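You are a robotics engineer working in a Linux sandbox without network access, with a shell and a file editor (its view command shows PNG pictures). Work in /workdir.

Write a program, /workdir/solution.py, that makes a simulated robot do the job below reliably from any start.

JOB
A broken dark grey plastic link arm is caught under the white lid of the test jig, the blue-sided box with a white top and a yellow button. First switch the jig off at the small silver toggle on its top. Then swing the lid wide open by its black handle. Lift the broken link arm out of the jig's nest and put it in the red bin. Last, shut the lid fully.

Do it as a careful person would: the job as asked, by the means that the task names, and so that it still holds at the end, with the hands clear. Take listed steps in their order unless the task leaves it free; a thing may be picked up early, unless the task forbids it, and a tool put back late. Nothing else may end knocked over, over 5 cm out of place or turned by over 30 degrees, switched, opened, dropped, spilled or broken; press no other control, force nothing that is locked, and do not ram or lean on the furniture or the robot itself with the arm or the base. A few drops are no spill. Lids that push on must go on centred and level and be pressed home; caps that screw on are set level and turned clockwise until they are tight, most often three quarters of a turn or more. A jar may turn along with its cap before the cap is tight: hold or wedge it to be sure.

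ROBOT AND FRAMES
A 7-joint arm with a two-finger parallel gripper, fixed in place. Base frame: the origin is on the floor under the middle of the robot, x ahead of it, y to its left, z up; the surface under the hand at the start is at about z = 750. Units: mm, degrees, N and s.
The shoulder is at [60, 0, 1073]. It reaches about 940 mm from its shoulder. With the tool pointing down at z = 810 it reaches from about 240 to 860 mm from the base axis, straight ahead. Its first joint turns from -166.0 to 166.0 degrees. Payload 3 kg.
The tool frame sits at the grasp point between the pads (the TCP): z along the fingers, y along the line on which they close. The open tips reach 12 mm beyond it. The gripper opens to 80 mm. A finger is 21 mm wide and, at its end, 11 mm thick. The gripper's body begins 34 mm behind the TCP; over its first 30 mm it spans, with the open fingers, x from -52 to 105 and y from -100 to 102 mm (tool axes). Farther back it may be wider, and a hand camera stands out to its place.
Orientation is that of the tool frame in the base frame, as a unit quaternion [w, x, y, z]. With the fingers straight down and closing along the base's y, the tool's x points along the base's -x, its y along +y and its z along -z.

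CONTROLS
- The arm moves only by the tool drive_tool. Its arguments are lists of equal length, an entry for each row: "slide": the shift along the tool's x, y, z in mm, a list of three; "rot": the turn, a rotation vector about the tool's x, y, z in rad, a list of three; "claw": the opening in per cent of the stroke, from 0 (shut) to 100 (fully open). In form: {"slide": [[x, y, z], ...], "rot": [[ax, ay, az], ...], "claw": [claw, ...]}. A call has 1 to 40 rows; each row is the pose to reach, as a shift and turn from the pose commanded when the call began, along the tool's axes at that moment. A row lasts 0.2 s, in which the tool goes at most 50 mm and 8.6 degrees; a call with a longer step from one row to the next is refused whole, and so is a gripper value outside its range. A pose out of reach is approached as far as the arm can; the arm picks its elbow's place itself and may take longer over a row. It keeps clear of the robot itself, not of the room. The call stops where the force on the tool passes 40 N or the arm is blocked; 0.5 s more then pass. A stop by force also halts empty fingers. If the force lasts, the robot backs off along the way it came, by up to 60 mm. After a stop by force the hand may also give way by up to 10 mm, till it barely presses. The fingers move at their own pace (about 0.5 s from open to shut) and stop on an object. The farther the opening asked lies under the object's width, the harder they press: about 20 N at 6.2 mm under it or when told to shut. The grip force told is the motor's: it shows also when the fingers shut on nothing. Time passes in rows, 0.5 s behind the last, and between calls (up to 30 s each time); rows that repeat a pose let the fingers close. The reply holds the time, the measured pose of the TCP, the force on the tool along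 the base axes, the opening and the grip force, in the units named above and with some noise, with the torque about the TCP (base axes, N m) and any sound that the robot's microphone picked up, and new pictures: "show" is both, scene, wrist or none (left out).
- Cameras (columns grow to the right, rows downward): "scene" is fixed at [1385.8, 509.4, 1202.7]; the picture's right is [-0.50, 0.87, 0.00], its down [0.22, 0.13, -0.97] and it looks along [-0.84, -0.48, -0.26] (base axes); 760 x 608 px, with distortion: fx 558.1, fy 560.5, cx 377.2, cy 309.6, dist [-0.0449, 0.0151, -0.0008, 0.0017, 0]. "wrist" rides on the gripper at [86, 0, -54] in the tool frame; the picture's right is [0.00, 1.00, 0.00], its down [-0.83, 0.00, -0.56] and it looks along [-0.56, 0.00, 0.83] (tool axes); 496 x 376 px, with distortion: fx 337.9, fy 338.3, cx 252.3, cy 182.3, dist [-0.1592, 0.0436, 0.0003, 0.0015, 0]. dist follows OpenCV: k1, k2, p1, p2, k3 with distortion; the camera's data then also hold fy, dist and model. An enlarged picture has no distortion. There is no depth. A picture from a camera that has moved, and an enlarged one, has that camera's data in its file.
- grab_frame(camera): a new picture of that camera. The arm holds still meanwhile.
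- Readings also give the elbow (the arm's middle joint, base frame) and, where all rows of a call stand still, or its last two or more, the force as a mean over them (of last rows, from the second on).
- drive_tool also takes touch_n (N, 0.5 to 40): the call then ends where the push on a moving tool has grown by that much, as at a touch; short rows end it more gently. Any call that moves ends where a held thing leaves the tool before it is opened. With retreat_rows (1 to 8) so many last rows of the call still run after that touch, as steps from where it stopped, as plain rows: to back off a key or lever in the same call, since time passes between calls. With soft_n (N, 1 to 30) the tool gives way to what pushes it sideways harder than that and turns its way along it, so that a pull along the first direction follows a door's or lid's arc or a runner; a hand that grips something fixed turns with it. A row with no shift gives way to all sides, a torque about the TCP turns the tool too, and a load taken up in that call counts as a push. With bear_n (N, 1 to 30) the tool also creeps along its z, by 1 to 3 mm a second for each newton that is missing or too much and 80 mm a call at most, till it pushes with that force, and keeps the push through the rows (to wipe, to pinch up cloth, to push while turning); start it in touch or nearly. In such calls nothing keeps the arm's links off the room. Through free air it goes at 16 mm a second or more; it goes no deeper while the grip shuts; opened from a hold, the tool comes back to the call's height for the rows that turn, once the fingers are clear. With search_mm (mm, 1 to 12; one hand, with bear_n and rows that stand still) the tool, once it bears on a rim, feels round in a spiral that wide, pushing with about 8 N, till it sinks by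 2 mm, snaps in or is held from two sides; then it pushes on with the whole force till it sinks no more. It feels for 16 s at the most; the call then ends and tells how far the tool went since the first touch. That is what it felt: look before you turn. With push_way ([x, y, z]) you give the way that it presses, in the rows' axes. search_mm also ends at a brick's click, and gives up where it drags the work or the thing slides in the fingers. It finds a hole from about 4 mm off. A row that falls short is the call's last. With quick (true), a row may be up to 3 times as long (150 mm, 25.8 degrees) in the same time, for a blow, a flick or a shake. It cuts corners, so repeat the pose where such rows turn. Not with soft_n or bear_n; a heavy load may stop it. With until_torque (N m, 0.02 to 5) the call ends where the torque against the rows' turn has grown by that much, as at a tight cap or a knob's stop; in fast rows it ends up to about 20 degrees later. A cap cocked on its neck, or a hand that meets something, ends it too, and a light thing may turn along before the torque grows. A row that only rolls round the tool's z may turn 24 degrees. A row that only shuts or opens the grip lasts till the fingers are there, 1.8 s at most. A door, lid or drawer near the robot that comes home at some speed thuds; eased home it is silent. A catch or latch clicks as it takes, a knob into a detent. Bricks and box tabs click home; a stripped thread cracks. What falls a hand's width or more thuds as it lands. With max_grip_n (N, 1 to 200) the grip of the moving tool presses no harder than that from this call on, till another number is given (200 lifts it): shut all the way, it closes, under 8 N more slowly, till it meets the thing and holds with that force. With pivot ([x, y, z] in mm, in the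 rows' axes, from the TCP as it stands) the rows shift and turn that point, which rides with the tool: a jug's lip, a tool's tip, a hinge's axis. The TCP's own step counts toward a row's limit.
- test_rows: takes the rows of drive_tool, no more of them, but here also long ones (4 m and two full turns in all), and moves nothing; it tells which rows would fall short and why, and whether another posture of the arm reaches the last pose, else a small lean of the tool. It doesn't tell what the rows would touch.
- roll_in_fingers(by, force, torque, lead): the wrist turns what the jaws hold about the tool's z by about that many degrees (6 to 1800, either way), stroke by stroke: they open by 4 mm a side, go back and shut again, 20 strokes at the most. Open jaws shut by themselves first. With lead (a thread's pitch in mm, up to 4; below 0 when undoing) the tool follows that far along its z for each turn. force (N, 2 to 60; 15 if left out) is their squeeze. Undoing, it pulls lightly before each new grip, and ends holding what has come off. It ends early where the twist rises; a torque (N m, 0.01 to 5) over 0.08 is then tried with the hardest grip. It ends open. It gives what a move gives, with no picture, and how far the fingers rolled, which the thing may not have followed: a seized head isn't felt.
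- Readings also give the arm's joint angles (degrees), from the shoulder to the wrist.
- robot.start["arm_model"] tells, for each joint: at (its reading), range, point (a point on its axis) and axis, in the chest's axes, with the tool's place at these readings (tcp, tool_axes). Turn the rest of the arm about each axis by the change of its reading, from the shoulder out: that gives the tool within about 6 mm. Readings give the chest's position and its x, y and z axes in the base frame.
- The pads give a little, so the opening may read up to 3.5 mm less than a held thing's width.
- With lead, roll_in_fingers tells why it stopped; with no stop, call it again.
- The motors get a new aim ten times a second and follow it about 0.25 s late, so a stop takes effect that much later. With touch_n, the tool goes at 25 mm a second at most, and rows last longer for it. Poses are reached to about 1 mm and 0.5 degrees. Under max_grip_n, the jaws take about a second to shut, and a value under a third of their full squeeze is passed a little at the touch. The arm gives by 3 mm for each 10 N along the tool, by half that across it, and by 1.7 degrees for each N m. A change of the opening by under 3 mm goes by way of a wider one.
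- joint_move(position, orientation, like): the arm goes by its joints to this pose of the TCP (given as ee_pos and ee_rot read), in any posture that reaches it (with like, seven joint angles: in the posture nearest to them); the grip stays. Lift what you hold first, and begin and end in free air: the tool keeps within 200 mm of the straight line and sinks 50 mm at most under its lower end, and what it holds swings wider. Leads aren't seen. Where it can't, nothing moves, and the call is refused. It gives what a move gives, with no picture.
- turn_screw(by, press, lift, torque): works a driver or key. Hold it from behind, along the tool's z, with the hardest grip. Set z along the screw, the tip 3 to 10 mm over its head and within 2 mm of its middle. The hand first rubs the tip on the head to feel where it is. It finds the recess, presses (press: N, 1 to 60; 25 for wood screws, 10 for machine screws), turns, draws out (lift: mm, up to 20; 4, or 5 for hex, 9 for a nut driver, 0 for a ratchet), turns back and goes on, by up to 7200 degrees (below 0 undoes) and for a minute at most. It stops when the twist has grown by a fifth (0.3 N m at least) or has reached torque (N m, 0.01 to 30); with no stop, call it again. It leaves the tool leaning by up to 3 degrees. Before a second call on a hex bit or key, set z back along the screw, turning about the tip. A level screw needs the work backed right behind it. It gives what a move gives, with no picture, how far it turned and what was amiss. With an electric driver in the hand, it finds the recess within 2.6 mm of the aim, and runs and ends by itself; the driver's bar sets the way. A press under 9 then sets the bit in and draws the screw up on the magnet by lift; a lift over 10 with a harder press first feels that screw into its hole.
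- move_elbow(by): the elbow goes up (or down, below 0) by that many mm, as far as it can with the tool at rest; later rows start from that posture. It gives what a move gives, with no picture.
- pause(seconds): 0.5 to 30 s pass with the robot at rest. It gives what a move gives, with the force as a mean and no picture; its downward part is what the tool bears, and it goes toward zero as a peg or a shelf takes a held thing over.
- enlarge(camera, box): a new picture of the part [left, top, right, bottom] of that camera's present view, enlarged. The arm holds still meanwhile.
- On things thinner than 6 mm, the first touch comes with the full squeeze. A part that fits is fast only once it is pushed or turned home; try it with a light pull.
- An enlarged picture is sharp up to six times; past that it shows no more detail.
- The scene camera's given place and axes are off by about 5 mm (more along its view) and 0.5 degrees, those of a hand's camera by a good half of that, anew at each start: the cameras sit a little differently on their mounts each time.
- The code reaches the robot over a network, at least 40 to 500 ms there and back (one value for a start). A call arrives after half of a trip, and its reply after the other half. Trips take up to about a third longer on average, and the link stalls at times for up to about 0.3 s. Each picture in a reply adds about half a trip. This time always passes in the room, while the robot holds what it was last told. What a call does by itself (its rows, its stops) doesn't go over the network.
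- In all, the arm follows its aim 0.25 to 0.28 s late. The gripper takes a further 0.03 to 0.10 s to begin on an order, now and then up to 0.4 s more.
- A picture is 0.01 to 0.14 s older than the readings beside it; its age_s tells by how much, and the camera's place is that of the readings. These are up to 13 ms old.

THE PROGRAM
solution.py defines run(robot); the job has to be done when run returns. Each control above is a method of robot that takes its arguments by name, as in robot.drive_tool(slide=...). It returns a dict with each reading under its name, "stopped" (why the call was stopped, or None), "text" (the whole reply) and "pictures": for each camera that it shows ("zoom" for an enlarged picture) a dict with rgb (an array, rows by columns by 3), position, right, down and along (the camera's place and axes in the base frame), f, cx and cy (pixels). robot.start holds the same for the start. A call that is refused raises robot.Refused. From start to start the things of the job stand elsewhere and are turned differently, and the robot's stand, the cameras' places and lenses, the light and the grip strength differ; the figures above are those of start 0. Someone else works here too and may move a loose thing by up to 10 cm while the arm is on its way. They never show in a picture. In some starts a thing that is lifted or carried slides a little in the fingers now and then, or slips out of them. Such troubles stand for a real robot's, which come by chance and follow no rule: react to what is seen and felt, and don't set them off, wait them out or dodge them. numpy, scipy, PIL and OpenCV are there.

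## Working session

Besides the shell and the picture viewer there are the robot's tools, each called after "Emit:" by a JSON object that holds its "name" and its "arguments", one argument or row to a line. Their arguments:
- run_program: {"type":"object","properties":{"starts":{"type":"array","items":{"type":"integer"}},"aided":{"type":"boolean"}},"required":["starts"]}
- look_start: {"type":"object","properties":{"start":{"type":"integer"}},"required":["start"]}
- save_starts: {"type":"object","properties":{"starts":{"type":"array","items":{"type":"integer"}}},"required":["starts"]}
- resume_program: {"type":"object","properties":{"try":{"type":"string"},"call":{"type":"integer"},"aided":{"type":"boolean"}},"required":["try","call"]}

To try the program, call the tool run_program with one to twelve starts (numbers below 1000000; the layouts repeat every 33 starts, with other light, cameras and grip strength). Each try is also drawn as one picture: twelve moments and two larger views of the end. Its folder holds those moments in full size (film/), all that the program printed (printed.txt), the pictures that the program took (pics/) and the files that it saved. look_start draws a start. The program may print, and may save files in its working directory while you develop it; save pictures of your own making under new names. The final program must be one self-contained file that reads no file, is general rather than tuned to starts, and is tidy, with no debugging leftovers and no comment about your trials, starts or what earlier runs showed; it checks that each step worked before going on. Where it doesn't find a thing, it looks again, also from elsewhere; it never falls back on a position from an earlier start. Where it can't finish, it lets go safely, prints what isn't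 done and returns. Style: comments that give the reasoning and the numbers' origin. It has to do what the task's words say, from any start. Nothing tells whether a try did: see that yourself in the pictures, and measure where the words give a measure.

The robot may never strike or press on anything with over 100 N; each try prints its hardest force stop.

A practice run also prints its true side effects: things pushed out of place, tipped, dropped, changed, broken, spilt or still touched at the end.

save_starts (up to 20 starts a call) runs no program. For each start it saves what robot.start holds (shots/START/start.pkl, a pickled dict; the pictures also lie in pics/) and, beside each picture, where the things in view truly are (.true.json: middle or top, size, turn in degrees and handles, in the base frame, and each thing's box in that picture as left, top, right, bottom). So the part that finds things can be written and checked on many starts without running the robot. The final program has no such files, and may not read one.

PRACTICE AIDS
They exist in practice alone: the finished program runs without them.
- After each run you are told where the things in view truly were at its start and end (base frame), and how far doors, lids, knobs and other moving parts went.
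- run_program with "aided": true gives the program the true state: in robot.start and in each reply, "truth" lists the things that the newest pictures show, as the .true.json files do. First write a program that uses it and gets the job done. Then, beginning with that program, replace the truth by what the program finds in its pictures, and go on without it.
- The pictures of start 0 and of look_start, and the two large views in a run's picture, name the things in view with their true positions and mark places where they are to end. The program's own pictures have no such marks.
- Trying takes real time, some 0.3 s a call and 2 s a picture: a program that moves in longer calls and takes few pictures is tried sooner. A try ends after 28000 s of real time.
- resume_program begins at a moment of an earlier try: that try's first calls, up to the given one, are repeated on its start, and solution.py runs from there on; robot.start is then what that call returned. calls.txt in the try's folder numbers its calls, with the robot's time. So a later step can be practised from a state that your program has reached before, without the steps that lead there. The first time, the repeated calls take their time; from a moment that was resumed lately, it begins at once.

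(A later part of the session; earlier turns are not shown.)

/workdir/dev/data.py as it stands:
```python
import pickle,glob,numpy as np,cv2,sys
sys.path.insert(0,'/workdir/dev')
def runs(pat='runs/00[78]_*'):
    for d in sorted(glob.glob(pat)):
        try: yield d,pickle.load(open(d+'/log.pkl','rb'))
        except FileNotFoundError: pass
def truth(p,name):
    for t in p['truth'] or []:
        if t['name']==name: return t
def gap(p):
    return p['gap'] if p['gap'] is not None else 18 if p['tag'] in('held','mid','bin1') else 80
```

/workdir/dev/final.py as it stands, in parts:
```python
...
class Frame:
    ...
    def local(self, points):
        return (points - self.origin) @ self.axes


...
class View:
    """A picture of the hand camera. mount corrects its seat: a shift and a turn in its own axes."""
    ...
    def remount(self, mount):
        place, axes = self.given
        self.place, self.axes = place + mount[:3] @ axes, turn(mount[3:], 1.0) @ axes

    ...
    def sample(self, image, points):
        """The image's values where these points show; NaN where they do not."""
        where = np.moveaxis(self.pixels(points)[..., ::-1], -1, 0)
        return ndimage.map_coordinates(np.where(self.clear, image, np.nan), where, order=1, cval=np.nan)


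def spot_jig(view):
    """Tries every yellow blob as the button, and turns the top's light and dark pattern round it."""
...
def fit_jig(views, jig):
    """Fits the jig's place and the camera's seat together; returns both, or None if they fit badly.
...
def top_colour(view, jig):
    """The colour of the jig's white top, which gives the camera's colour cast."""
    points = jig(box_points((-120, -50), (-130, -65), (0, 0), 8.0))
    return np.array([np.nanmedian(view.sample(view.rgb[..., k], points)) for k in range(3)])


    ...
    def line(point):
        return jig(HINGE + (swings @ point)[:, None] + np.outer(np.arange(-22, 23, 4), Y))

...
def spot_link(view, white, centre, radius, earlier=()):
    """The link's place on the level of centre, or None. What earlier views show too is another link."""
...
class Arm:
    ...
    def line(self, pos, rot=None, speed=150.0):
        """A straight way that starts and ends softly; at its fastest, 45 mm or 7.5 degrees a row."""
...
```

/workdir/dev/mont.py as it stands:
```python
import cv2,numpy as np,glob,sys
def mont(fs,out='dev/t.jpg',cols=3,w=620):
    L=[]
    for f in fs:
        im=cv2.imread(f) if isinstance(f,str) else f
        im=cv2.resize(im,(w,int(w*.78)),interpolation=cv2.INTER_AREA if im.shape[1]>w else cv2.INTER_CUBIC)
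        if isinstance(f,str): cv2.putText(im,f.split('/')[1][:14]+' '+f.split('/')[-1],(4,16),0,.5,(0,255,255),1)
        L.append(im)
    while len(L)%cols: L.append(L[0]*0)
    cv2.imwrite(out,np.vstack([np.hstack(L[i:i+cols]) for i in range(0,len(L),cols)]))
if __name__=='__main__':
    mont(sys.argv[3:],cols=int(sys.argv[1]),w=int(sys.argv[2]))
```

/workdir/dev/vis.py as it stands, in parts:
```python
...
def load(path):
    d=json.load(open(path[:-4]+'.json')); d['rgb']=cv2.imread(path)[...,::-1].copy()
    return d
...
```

```bash
cd /workdir && cat > dev/lg2.sh <<'EOF'
sed -n '/raise carry_link/,$p' runs/$1/calls_log.txt | sed -e 's/the force on the tool changed.*/TOUCH/' -e "s/\['out of reach.*/OOR/" -e "s/ lid [-0-9.]* jig .*//" -e "s/('switch', [^)]*), //" -e "s/('er lid', [^)]*), //" -e "s/, ('ct bin'[^)]*)//" -e "s/; the commanded.*//" | cut -c1-${2:-190}
EOF
echo == 23; sh dev/lg2.sh 014_start23 | head -32; echo == 25; sh dev/lg2.sh 014_start25;  echo == 26; sh dev/lg2.sh 014_start26
```

```text
== 23
  # raise carry_link Slipped()
93.5 search_link 5  [400.1, 7.3, 985.3] F [0.2, 1.0, 0.0] gap 0.0 17.6 j [-11, -31, 14, 162, 9, 49, -7]  
95.8 search_link 8  [439.5, 7.6, 1059.2] F [-0.4, 0.1, 0.3] gap 80.2 0.0 j [-14, -7, 15, 126, 1, 95, -1]  
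  picture 10 search_link wrist [('nk arm', [367.0, -460.0, 759.0], 32.0, 90)]
101.1 search_link 11  [434.1, -213.3, 1058.4] F [-0.9, -0.4, 0.0] gap 80.2 0.1 j [-28, 2, -1, 116, 0, 96, 0]  
  picture 11 search_link wrist [('nk arm', [367.0, -460.0, 759.0], 32.0, 90)]
107.5 search_link 11  [589.7, 8.1, 1058.1] F [-0.6, -0.2, 1.1] gap 80.2 0.0 j [-10, 20, 13, 92, -3, 103, 3]  
  picture 12 search_link wrist [('nk arm', [367.0, -460.0, 759.0], 32.0, 90)]
117.7 search_link 25  [736.6, -4.1, 978.0] F [-0.5, 0.6, 0.7] gap 80.2 0.1 j [-6, 37, 18, 81, -42, 83, -53]  
  picture 13 search_link wrist [('nk arm', [367.0, -460.0, 759.0], 32.0, 90)]
  # search_link -> ([744.5, -43.4, 761.0], -77.0)
122.1 pick_link 16  [750.6, -69.7, 940.4] F [-0.8, 0.0, 0.0] gap 39.4 0.0 j [-36, 42, 35, 85, -10, 65, -105]  
125.0 pick_link 40 {'touch_n': 4} [750.5, -70.5, 920.8] F [0.9, -0.8, -0.1] gap 39.4 0.1 j [-36, 43, 35, 85, -10, 63, -106] stopped in row 11: TOUCH
126.2 pick_link 2  [750.4, -70.4, 921.7] F [0.3, 0.5, -0.1] gap 39.4 0.0 j [-36, 43, 35, 85, -10, 63, -106]  
  # pick_link -> False
127.9 search_link 5  [750.8, -70.0, 985.7] F [0.1, -0.4, -0.3] gap 39.4 0.0 j [-36, 39, 36, 82, -8, 70, -105]  
131.7 search_link 16  [753.9, -4.6, 1058.3] F [0.1, -0.1, -0.1] gap 79.4 0.0 j [-4, 38, 18, 69, -41, 92, -59]  
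  picture 14 search_link wrist [('nk arm', [367.0, -460.0, 759.0], 32.0, 90)]
137.5 search_link 4  [756.8, -9.5, 977.6] F [0.6, 0.3, 0.7] gap 79.4 0.0 j [-4, 41, 17, 75, -42, 84, -54]  
  picture 15 search_link wrist [('nk arm', [367.0, -460.0, 759.0], 32.0, 90)]
  # search_link -> ([745.0, -43.3, 761.0], -77.0)
141.4 pick_link 13  [744.9, -42.6, 939.3] F [0.3, 0.5, -0.2] gap 74.2 0.0 j [-26, 35, 27, 93, -18, 57, -46]  
146.4 pick_link 40 {'touch_n': 4} [745.1, -43.1, 871.8] F [-0.7, 0.2, 1.5] gap 74.2 0.0 j [-24, 40, 24, 94, -20, 49, -45] stopped in row 21: TOUCH
147.6 pick_link 2  [745.1, -43.2, 873.0] F [0.3, 0.5, 0.2] gap 74.2 0.0 j [-24, 40, 24, 94, -20, 50, -45]  
  # pick_link -> False
149.6 search_link 7  [745.4, -41.7, 985.5] F [0.5, -0.6, -0.1] gap 74.2 0.1 j [-25, 31, 27, 91, -15, 62, -48]  
152.9 search_link 13  [754.8, -3.9, 1057.7] F [-0.6, 0.4, 0.8] gap 80.0 0.1 j [-5, 38, 20, 69, -42, 92, -58]  
  picture 16 search_link wrist [('nk arm', [367.0, -460.0, 759.0], 32.0, 90)]
158.7 search_link 4  [757.7, -8.1, 978.1] F [0.7, 0.4, 1.0] gap 80.0 0.0 j [-5, 42, 19, 74, -43, 85, -54]  
  picture 17 search_link wrist [('nk arm', [367.0, -460.0, 759.0], 32.0, 90)]
  # search_link -> ([745.5, -43.2, 761.0], -76.0)
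164.3 pick_link 21  [752.3, -70.3, 939.7] F [0.3, 0.0, 0.1] gap 51.0 0.1 j [-36, 48, 40, 76, -18, 76, -126]  
== 25
  # raise carry_link Slipped()
96.6 search_link 2  [424.7, 161.6, 985.0] F [-0.5, 0.1, 1.0] gap 0.1 30.1 j [21, -19, 3, 152, 1, 46, -151]  
101.6 search_link 22  [414.1, 200.8, 1058.0] F [-0.4, -0.3, 0.4] gap 79.9 0.1 j [7, -18, 34, 138, -22, 73, -57]  
  picture 10 search_link wrist [('nk arm', [419.0, 72.0, 759.0], 90.0, 90)]
105.2 search_link 5  [414.3, 112.2, 977.7] F [-0.9, 0.5, 0.3] gap 79.9 0.1 j [1, -15, 29, 148, -26, 63, -48]  
  picture 11 search_link wrist [('nk arm', [419.0, 72.0, 759.0], 90.0, 90)]
  # search_link -> ([417.9, 72.2, 761.0], -89.0)
114.6 pick_link 40  [418.6, 100.8, 940.3] F [0.4, 0.1, -0.6] gap 38.1 0.0 j [-24, -21, 47, 156, 2, 44, 108]  
115.4 pick_link 1  [418.6, 100.9, 940.3] F [0.5, 0.0, -0.3] gap 38.1 0.1 j [-24, -21, 47, 156, 2, 44, 108]  
124.4 pick_link 40 {'touch_n': 4} [418.7, 100.7, 770.9] F [-0.8, 0.4, -1.0] gap 38.1 0.0 j [-103, -28, 134, 154, 26, 16, 97]  
125.8 pick_link 4 {'touch_n': 4} [418.5, 100.6, 766.2] F [0.1, -0.3, 0.0] gap 38.1 0.0 j [-105, -28, 136, 154, 26, 15, 96]  
127.0 pick_link 2 {'max_grip_n': 200} [418.5, 100.6, 766.2] F [0.2, -1.2, -0.3] gap 15.3 39.4 j [-105, -28, 136, 154, 26, 15, 96]  
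  # pick_link -> True
128.9 carry_link 7  [418.9, 100.9, 826.4] F [-1.1, -0.1, -0.6] gap 15.3 39.1 j [-80, -23, 109, 157, 20, 24, 99]  
130.7 carry_link 6  [418.2, 101.4, 920.4] F [-0.1, 1.0, 0.5] gap 0.1 26.1 j [-44, -29, 70, 156, 20, 42, 95]  
  # raise carry_link Slipped()
131.6 search_link 5  [418.3, 101.6, 925.2] F [0.5, 0.3, -0.2] gap 0.1 26.4 j [-43, -30, 69, 156, 20, 43, 95] stopped in row 2: the held thing left the tool
  # raise search_link Unfinished('a move was cut short: stopped in row 2: the held thing left the tool
  # raise bin_link Unfinished('a move was cut short: stopped in row 2: the held thing left the tool
132.8 let_go 2  [418.7, 101.1, 924.8] F [0.3, -0.2, -0.1] gap 4.0 0.0 j [-43, -30, 69, 156, 20, 43, 95]  
134.4 let_go 5  [418.8, 114.7, 973.6] F [-1.0, 0.6, 0.6] gap 4.0 0.1 j [-36, -36, 61, 153, 21, 53, 94]  
135.4 let_go 2  [418.9, 114.5, 985.2] F [-0.3, 0.8, 0.2] gap 4.0 0.1 j [-35, -37, 60, 152, 20, 55, 93]  
  # let_go -> None
== 26
  # raise carry_link Slipped()
85.5 search_link 8  [558.7, -420.4, 985.3] F [0.7, 0.4, 0.2] gap 0.2 23.7 j [-49, 16, 7, 117, 38, 29, -73]  
90.6 search_link 22  [588.5, -395.0, 1058.6] F [-0.3, 0.1, -0.2] gap 79.9 0.1 j [-24, 28, -5, 83, -29, 84, -62]  
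  picture 10 search_link wrist [('nk arm', [587.0, -424.0, 797.0], 8.0, 4)]
93.6 search_link 3  [617.9, -397.0, 1014.2] F [0.5, -0.2, -0.7] gap 79.9 0.1 j [-23, 35, -5, 78, -29, 81, -61]  
  picture 11 search_link wrist [('nk arm', [587.0, -424.0, 797.0], 8.0, 4)]
  # search_link -> ([584.7, -424.0, 796.5], 5.0)
98.9 pick_link 21  [554.3, -428.1, 940.4] F [-0.6, 0.6, 0.3] gap 38.8 0.1 j [-57, 22, 15, 116, 38, 27, -81]  
106.1 pick_link 35 {'touch_n': 4} [555.0, -428.3, 813.6] F [0.3, -0.2, 1.5] gap 38.8 0.0 j [-60, 38, 20, 113, 44, 16, -92] stopped in row 31: TOUCH
107.3 pick_link 2  [555.0, -428.3, 815.3] F [0.2, -0.4, 0.1] gap 38.8 0.1 j [-60, 38, 20, 113, 44, 16, -92]  
113.2 pick_link 2 {'max_grip_n': 200} [552.7, -428.7, 816.6] F [-4.5, 1.0, 2.4] gap 29.4 30.6 j [-60, 37, 20, 113, 44, 17, -92]  
114.8 pick_link 2  [553.0, -428.9, 816.4] F [-0.4, -0.5, -0.5] gap 38.3 0.0 j [-60, 37, 20, 113, 44, 17, -92]  
  # pick_link -> False
117.4 search_link 10  [554.8, -427.7, 984.4] F [0.2, 0.2, 0.6] gap 38.3 0.1 j [-57, 17, 14, 116, 36, 32, -77]  
122.3 search_link 21  [615.8, -396.4, 1056.4] F [0.0, -0.3, -0.8] gap 79.5 0.1 j [-27, 33, 0, 76, -31, 86, -62]  
  picture 12 search_link wrist [('nk arm', [580.0, -403.0, 797.0], 46.0, 4)]
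125.3 search_link 3  [606.3, -375.4, 1013.8] F [-1.3, -0.1, 0.1] gap 79.5 0.1 j [-26, 31, 0, 85, -32, 80, -58]  
  picture 13 search_link wrist [('nk arm', [580.0, -403.0, 797.0], 46.0, 4)]
  # search_link -> ([576.3, -404.1, 796.5], 42.0)
130.4 pick_link 19  [553.8, -425.6, 940.3] F [-0.3, 0.9, 0.2] gap 50.4 0.0 j [-61, 23, 18, 113, 35, 35, -90]  
138.0 pick_link 35 {'touch_n': 4} [554.1, -426.1, 807.4] F [-0.1, -0.1, 0.8] gap 50.4 0.0 j [-63, 39, 21, 111, 37, 23, -98] stopped in row 33: TOUCH
139.3 pick_link 2  [554.3, -425.7, 808.8] F [-0.3, 0.5, -0.3] gap 50.4 0.0 j [-63, 39, 21, 111, 37, 23, -98]  
140.5 pick_link 2 {'max_grip_n': 200} [550.6, -425.8, 808.8] F [-8.8, 3.0, 1.3] gap 28.1 29.8 j [-64, 39, 21, 111, 36, 24, -99]  
142.4 pick_link 2  [550.7, -425.7, 808.9] F [-0.4, -0.2, 0.5] gap 51.2 0.0 j [-64, 39, 21, 111, 36, 24, -99]  
  # pick_link -> False
145.0 search_link 10  [552.7, -424.0, 985.2] F [-1.1, -0.2, -0.2] gap 51.2 0.0 j [-63, 19, 19, 113, 33, 40, -87]  
149.5 search_link 19  [606.2, -376.9, 1057.8] F [0.1, 0.1, -0.1] gap 79.9 0.0 j [-30, 29, 6, 81, -34, 86, -59]  
  picture 14 search_link wrist [('nk arm', [588.0, -414.0, 797.0], 17.0, 4)]
153.4 search_link 3  [614.7, -387.2, 1013.5] F [-0.3, 0.0, 0.8] gap 79.9 0.0 j [-30, 34, 6, 80, -34, 83, -58]  
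  picture 15 search_link wrist [('nk arm', [588.0, -414.0, 797.0], 17.0, 4)]
  # search_link -> ([583.8, -414.5, 796.5], 17.0)
157.5 pick_link 14  [554.4, -423.8, 940.1] F [-1.1, 0.9, 0.3] gap 51.1 0.0 j [-70, 29, 26, 104, 22, 51, -103]  
165.2 pick_link 35 {'touch_n': 4} [553.5, -424.8, 807.0] F [-1.3, -0.9, 1.8] gap 51.1 0.0 j [-67, 43, 24, 103, 22, 39, -109] stopped in row 34: TOUCH
166.4 pick_link 2  [553.6, -424.3, 808.2] F [0.7, 0.5, -0.7] gap 51.1 0.0 j [-67, 43, 24, 103, 22, 39, -109]  
167.6 pick_link 2 {'max_grip_n': 200} [552.4, -428.8, 809.7] F [1.3, -6.6, 0.3] gap 23.1 30.3 j [-68, 43, 24, 103, 22, 38, -108]  
  # pick_link -> True
169.6 carry_link 7  [554.2, -424.2, 868.6] F [1.3, -0.4, 0.1] gap 0.0 20.7 j [-68, 36, 25, 104, 22, 44, -106]  
  # raise carry_link Slipped()
170.4 search_link 7  [554.3, -423.9, 868.5] F [0.3, -0.4, 0.4] gap 0.0 21.5 j [-68, 36, 25, 104, 22, 44, -106] stopped in row 1: the held thing left the tool
  # raise search_link Unfinished('a move was cut short: stopped in row 1: the held thing left the tool
  # raise bin_link Unfinished('a move was cut short: stopped in row 1: the held thing left the tool
171.7 let_go 2  [554.2, -424.1, 868.3] F [0.5, 0.3, 1.0] gap 3.8 0.1 j [-68, 36, 25, 104, 22, 44, -106]  
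173.3 let_go 5  [535.8, -440.7, 912.5] F [-0.5, -0.3, -1.0] gap 3.8 0.0 j [-71, 32, 25, 104, 22, 50, -106]  
174.9 let_go 5  [536.8, -440.2, 984.4] F [-0.1, -0.4, 0.5] gap 3.8 0.0 j [-71, 25, 25, 102, 23, 57, -104]  
  # let_go -> None
```

```bash
cd /workdir && echo == 27; sh dev/lg2.sh 014_start27 | head -40; echo == 19; sh dev/lg2.sh 014_start19 | sed -n '1,/raise lay_link/p';  echo == 28; sh dev/lg2.sh 014_start28 | head -22
```

```text
== 27
  # raise carry_link Slipped()
103.8 search_link 2  [402.8, 205.2, 985.5] F [0.1, 0.4, -0.3] gap 0.0 21.4 j [35, -19, -4, 152, -2, 46, -149]  
108.9 search_link 22  [389.0, 242.1, 1058.8] F [0.4, -0.3, -0.3] gap 79.9 0.1 j [24, -15, 24, 137, -25, 75, -54]  
  picture 10 search_link wrist [('nk arm', [413.0, 36.0, 758.0], 5.0, 0)]
113.8 search_link 9  [415.7, 77.2, 978.3] F [-0.4, 0.2, 0.2] gap 79.9 0.1 j [12, -15, 13, 150, -29, 65, -44]  
  picture 11 search_link wrist [('nk arm', [413.0, 36.0, 758.0], 5.0, 0)]
  # search_link -> ([413.5, 37.6, 761.0], 5.0)
120.3 pick_link 25  [413.1, 37.8, 939.8] F [-0.8, 1.0, -0.2] gap 38.9 0.1 j [5, -21, 2, 162, 1, 38, 0]  
129.4 pick_link 40 {'touch_n': 4} [413.5, 37.6, 770.2] F [0.5, 0.5, -0.2] gap 38.9 0.2 j [5, 15, 1, 161, -1, 4, 2]  
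131.1 pick_link 5 {'touch_n': 4} [413.1, 37.7, 763.7] F [-0.4, 0.8, 0.7] gap 38.9 0.1 j [5, 17, 1, 161, -1, 2, 2]  
132.4 pick_link 2 {'max_grip_n': 200} [413.2, 37.7, 763.7] F [-0.8, 0.3, 0.6] gap 18.2 27.9 j [5, 17, 1, 161, -1, 2, 2]  
  # pick_link -> True
134.5 carry_link 7  [412.9, 38.0, 823.8] F [-0.1, 0.2, 0.5] gap 18.2 27.8 j [4, 3, 2, 164, 0, 14, 1]  
136.5 carry_link 6  [412.8, 38.1, 920.4] F [-0.6, 0.8, 0.6] gap 18.2 27.9 j [4, -18, 2, 163, 1, 34, 0]  
144.6 carry_link 37  [403.4, 204.8, 984.8] F [-1.0, 0.3, -0.7] gap 18.1 27.6 j [44, -19, -13, 152, -6, 46, -145]  
  # carry_link -> None
148.7 lay_link_in_bin 16  [779.7, 403.0, 984.6] F [0.1, 0.3, -0.8] gap 18.1 27.4 j [33, 57, -8, 46, 8, 68, -189]  
  picture 12 lay_link_in_bin wrist [('nk arm', [823.0, 435.0, 983.0], -144.0, 3)]
152.1 lay_link_in_bin 11  [759.3, 433.2, 1097.6] F [0.1, -0.8, -0.7] gap 18.1 27.7 j [50, 38, -23, 75, 0, 38, -156]  
  picture 13 lay_link_in_bin wrist [('nk arm', [808.0, 443.0, 1118.0], -169.0, 27)]
156.2 lay_link_in_bin 11  [780.4, 403.2, 985.6] F [0.3, 0.1, -0.7] gap 18.1 27.9 j [32, 57, -7, 45, 7, 68, -189]  
  picture 14 lay_link_in_bin wrist [('nk arm', [824.0, 435.0, 984.0], -144.0, 3)]
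159.5 lay_link_in_bin 11  [758.9, 433.7, 1096.9] F [0.0, 0.7, 0.1] gap 18.1 28.1 j [49, 37, -22, 75, -1, 38, -155]  
  picture 15 lay_link_in_bin wrist [('nk arm', [808.0, 443.0, 1117.0], -168.0, 27)]
163.5 lay_link_in_bin 11  [780.4, 403.2, 984.9] F [-0.8, 0.0, -1.0] gap 18.1 28.1 j [32, 57, -6, 45, 6, 68, -188]  
  picture 16 lay_link_in_bin wrist [('nk arm', [824.0, 435.0, 983.0], -144.0, 3)]
166.8 lay_link_in_bin 11  [758.7, 433.8, 1096.6] F [-0.3, 1.1, -1.1] gap 18.1 27.9 j [49, 37, -21, 75, -1, 38, -155]  
  picture 17 lay_link_in_bin wrist [('nk arm', [808.0, 444.0, 1117.0], -168.0, 27)]
171.0 lay_link_in_bin 11  [780.5, 403.4, 984.6] F [-0.8, 0.8, -0.6] gap 18.1 28.2 j [32, 57, -6, 45, 6, 68, -188]  
  picture 18 lay_link_in_bin wrist [('nk arm', [824.0, 435.0, 983.0], -144.0, 3)]
174.2 lay_link_in_bin 11  [759.2, 433.5, 1097.6] F [-0.6, -0.1, -0.6] gap 18.1 28.2 j [49, 37, -22, 75, 0, 38, -156]  
  picture 19 lay_link_in_bin wrist [('nk arm', [808.0, 443.0, 1118.0], -168.0, 27)]
178.1 lay_link_in_bin 11  [780.6, 403.6, 985.1] F [0.3, -0.8, -0.7] gap 18.1 28.2 j [32, 58, -6, 44, 6, 68, -188]  
  picture 20 lay_link_in_bin wrist [('nk arm', [824.0, 435.0, 979.0], -144.0, 2)]
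181.3 lay_link_in_bin 11  [759.2, 433.3, 1097.4] F [0.6, -0.5, 0.1] gap 18.1 27.9 j [48, 37, -21, 75, -1, 38, -155]  
  picture 21 lay_link_in_bin wrist [('nk arm', [810.0, 443.0, 1114.0], -169.0, 23)]
  # raise lay_link_in_bin Unfinished('the link could not be lowered into the bin')
  # raise bin_link Unfinished('the link could not be lowered into the bin')
183.6 let_go 2  [759.3, 433.3, 1097.2] F [-0.1, -0.3, -0.2] gap 18.1 27.7 j [48, 37, -21, 75, -1, 38, -155]  
192.4 let_go 40  [336.1, 171.4, 985.1] F [0.1, 0.1, 0.3] gap 18.1 27.8 j [53, -36, -23, 164, -17, 51, 13]  
== 19
  # raise carry_link Slipped()
90.8 search_link 5  [398.9, 20.9, 985.6] F [-0.7, -1.4, 0.7] gap 0.0 22.9 j [-2, -31, 6, 162, 4, 48, -3]  
93.0 search_link 8  [438.5, 23.1, 1058.2] F [0.3, 0.1, 1.0] gap 80.0 0.0 j [-3, -6, 6, 126, 1, 94, 0]  
  picture 10 search_link wrist [('nk arm', [377.0, -266.0, 759.0], 37.0, 90)]
99.5 search_link 14  [413.5, -260.8, 978.3] F [0.7, -0.2, -0.3] gap 80.0 0.0 j [-23, 9, -14, 120, 2, 86, -2]  
  picture 11 search_link wrist [('nk arm', [377.0, -266.0, 759.0], 37.0, 90)]
  # search_link -> ([377.8, -264.2, 761.0], 36.0)
105.4 pick_link 24  [354.6, -280.8, 940.2] F [1.2, -0.1, 0.8] gap 38.3 0.1 j [-24, -13, -24, 154, 16, 37, -96]  
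114.5 pick_link 40 {'touch_n': 4} [354.3, -279.9, 770.8] F [-0.4, 0.1, -0.8] gap 38.3 0.1 j [-24, 20, -16, 147, 66, 22, -138]  
115.8 pick_link 4 {'touch_n': 4} [354.4, -280.5, 766.0] F [0.1, 0.6, -1.1] gap 38.3 0.1 j [-24, 21, -15, 147, 67, 22, -140]  
117.0 pick_link 2 {'max_grip_n': 200} [354.3, -280.6, 766.0] F [-0.8, -0.8, -1.4] gap 15.8 30.3 j [-24, 21, -15, 147, 67, 22, -140]  
  # pick_link -> True
119.3 carry_link 7  [354.3, -280.0, 826.3] F [-0.5, 0.1, -0.2] gap 0.0 22.9 j [-20, 9, -22, 152, 49, 24, -124] stopped in row 7: the held thing left the tool
  # raise carry_link Slipped()
121.8 search_link 9  [354.2, -279.9, 985.1] F [-0.4, 0.3, -0.9] gap 0.0 24.0 j [-25, -19, -23, 153, 10, 44, -91]  
124.5 search_link 11  [387.2, -256.6, 1058.5] F [-0.3, -0.1, -0.2] gap 79.9 0.0 j [-29, -12, 4, 135, -30, 77, -50]  
  picture 12 search_link wrist [('nk arm', [376.0, -264.0, 759.0], 36.0, 90)]
127.7 search_link 4  [407.0, -237.9, 979.0] F [0.4, 0.1, 0.2] gap 79.9 0.1 j [-27, -5, 5, 139, -33, 67, -44]  
  picture 13 search_link wrist [('nk arm', [376.0, -264.0, 759.0], 36.0, 90)]
  # search_link -> ([377.6, -263.2, 761.0], 35.0)
130.6 pick_link 9  [376.8, -262.5, 939.7] F [0.3, 0.7, 0.5] gap 39.4 0.0 j [-30, -11, -10, 153, -4, 38, -72]  
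139.6 pick_link 40 {'touch_n': 4} [376.1, -261.9, 769.9] F [0.3, -0.3, 0.1] gap 39.4 0.0 j [-32, 20, -5, 152, 9, 9, -81]  
141.2 pick_link 5 {'touch_n': 4} [376.5, -262.2, 764.5] F [0.9, -0.5, 0.2] gap 39.4 0.0 j [-33, 21, -5, 151, 9, 8, -81]  
142.3 pick_link 2 {'max_grip_n': 200} [376.4, -262.1, 764.1] F [0.3, 1.2, 0.4] gap 15.7 30.3 j [-33, 21, -5, 151, 9, 8, -81]  
  # pick_link -> True
144.3 carry_link 7  [377.2, -262.4, 824.0] F [0.3, 0.9, -0.3] gap 15.7 30.2 j [-29, 9, -10, 154, 4, 18, -77]  
146.1 carry_link 6  [377.4, -262.5, 919.6] F [0.5, -0.2, 0.0] gap 15.7 29.9 j [-29, -8, -11, 153, -3, 35, -72]  
148.9 carry_link 11  [399.7, 22.8, 919.8] F [-0.3, 0.1, -0.6] gap 15.7 30.2 j [-9, -21, 14, 166, 9, 35, -37]  
155.5 carry_link 30  [411.7, 191.4, 984.4] F [0.2, -0.3, -1.2] gap 15.7 30.0 j [25, -18, 4, 152, 2, 46, -151]  
  # carry_link -> None
158.2 lay_link_in_bin 17  [632.4, 323.6, 981.1] F [0.1, -0.8, -2.3] gap 0.0 21.8 j [24, 19, 5, 109, -3, 41, -150] stopped in row 11: the held thing left the tool
  # raise lay_link_in_bin Slipped()
== 28
  # raise carry_link Slipped()
92.8 search_link 5  [398.7, 30.0, 986.2] F [-0.5, 0.0, -0.6] gap 0.0 16.6 j [-40, -42, 47, 160, 36, 57, -27]  
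95.1 search_link 8  [438.4, 34.2, 1058.9] F [0.2, 0.2, -0.1] gap 80.0 0.1 j [-59, -14, 61, 126, 8, 95, -9]  
  picture 10 search_link wrist [('nk arm', [395.0, -244.0, 759.0], -42.0, 90)]
100.8 search_link 14  [407.2, -201.9, 977.9] F [0.7, 0.3, -1.1] gap 80.0 0.1 j [-67, -12, 48, 143, -24, 63, -50]  
  picture 11 search_link wrist [('nk arm', [395.0, -244.0, 759.0], -42.0, 90)]
  # search_link -> ([395.0, -243.5, 761.0], -42.0)
106.2 pick_link 21  [393.9, -243.5, 940.1] F [0.2, -0.1, -0.4] gap 51.2 0.0 j [-69, -12, 34, 152, 11, 39, -27]  
115.3 pick_link 40 {'touch_n': 4} [395.8, -243.3, 770.8] F [0.0, -0.7, -0.2] gap 51.2 0.0 j [-61, 21, 18, 150, -32, 12, 5]  
116.9 pick_link 5 {'touch_n': 4} [394.9, -243.8, 764.8] F [0.3, 0.3, 0.0] gap 51.2 0.0 j [-60, 22, 17, 149, -33, 11, 6]  
118.2 pick_link 2 {'max_grip_n': 200} [394.6, -243.4, 764.9] F [0.4, 0.2, 0.0] gap 16.0 21.6 j [-60, 22, 17, 149, -33, 11, 6]  
  # pick_link -> True
120.7 carry_link 7  [394.6, -242.7, 823.7] F [0.5, -0.1, -0.4] gap 0.0 16.2 j [-70, 11, 31, 153, -17, 19, -7] stopped in row 7: the held thing left the tool
  # raise carry_link Slipped()
123.4 search_link 10  [394.1, -242.7, 985.8] F [-0.1, 0.0, -0.1] gap 0.0 16.0 j [-70, -19, 34, 150, 15, 48, -30]  
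126.4 search_link 12  [427.0, -266.2, 1057.9] F [-0.2, 0.8, -0.2] gap 80.1 0.0 j [-72, 8, 38, 111, -3, 97, 3]  
  picture 12 search_link wrist [('nk arm', [394.0, -243.0, 759.0], -17.0, 90)]
129.6 search_link 4  [427.3, -263.2, 978.9] F [1.6, -0.2, -0.3] gap 80.1 0.0 j [-73, 14, 39, 117, -6, 87, 6]  
  picture 13 search_link wrist [('nk arm', [394.0, -243.0, 759.0], -17.0, 90)]
  # search_link -> ([394.5, -241.7, 761.0], -16.0)
133.3 pick_link 12  [394.4, -241.4, 940.3] F [-0.5, 0.1, -0.6] gap 39.0 0.0 j [-72, -13, 37, 152, 12, 40, -29]  
142.3 pick_link 40 {'touch_n': 4} [393.8, -240.8, 770.3] F [-0.6, 0.7, -0.1] gap 39.0 0.1 j [-62, 21, 19, 150, -34, 12, 6]  
```

```bash
cd /workdir && python3 - <<'EOF'
import sys,pickle,numpy as np
sys.path.insert(0,'dev')
from mont import mont
def P(d,i): return pickle.load(open(f'runs/{d}/log.pkl','rb'))['pics'][i]['pic']['rgb'][...,::-1].copy()
mont([P('014_start23',i) for i in (1,2,3,12,13)]+[P('014_start27',i) for i in (12,13)]+[P('014_start26',i) for i in (11,13)],cols=3,w=560)
EOF
```

```text
(no output)
```

View /workdir/dev/t.jpg

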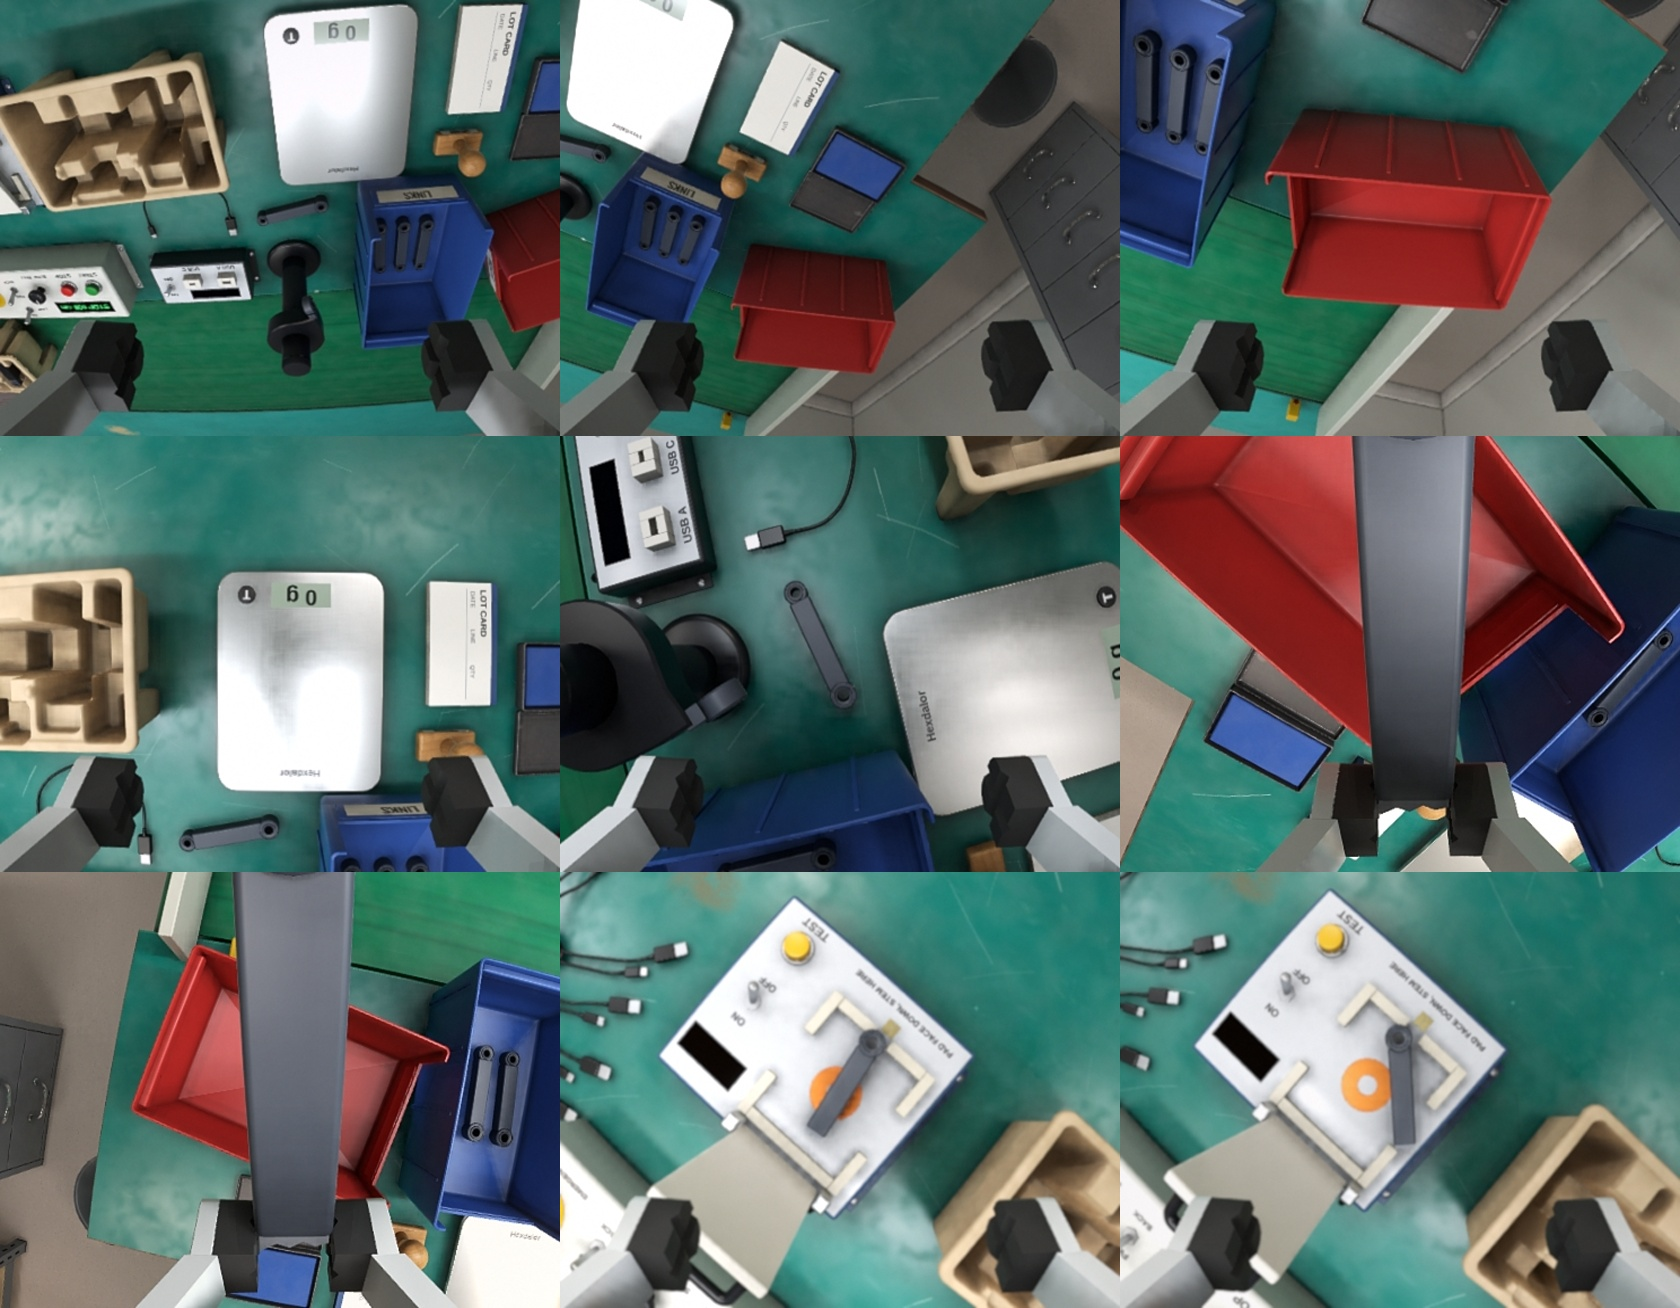

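```bash
cd /workdir && python3 - <<'EOF'
import sys,pickle,numpy as np,cv2
sys.path.insert(0,'dev')
from final import *
from data import truth
from mont import mont
L=pickle.load(open('runs/014_start23/log.pkl','rb')); P=L['pics']
V=[View(p['pic'],80,np.zeros(6)) for p in P]
print([ (i,p['tag']) for i,p in enumerate(P[:14])])
jig,mount=fit_jig(V[4:7],spot_jig(V[5])); [v.remount(mount) for v in V]
white=top_colour(V[6],jig)
for level in (761,796):
    l=spot_link(V[12],white,np.array([550,7,level]),260,V[:4]); print(level,l and (l.origin,l.yaw))
l=spot_link(V[13],white,np.array([745,-40,761]),50,V[:4]); print('close',l and (l.origin,l.yaw))
ims=[]
for i,z in ((9,0),(9,10),(9,14)):
    xs=np.arange(-160,10,.25); ys=np.arange(-70,70,.25)
    G=np.stack(np.meshgrid(xs,ys,z,indexing='xy'),-1)[:,:,0]
    im=np.nan_to_num(np.stack([V[i].sample(V[i].rgb[...,k],jig(G)) for k in (2,1,0)],-1)).astype(np.uint8).copy()
    for x in range(-160,10,10): cv2.line(im,(int((x+160)*4),0),(int((x+160)*4),12 if x%50 else 560),(0,0,255),1)
    for y in range(-70,70,10): cv2.line(im,(0,int((y+70)*4)),(12 if y%50 else 680,int((y+70)*4)),(0,0,255),1)
    ims.append(im)
print(jig.local(V[9].place))
cv2.imwrite('dev/t.jpg',np.hstack(ims[:2]))
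EOF
```

```text
[(0, 'survey'), (1, 'survey'), (2, 'survey'), (3, 'confirm_bin'), (4, 'measure_jig'), (5, 'measure_jig'), (6, 'measure_jig'), (7, 'switch_off'), (8, 'look_at_lid'), (9, 'bin_link'), (10, 'search_link'), (11, 'search_link'), (12, 'search_link'), (13, 'search_link')]
761 None
796 (array([726.20182869, -42.82242254, 796.        ]), -77.0)
close None
[-40.5467902  -17.87116229 302.9988174 ]
```

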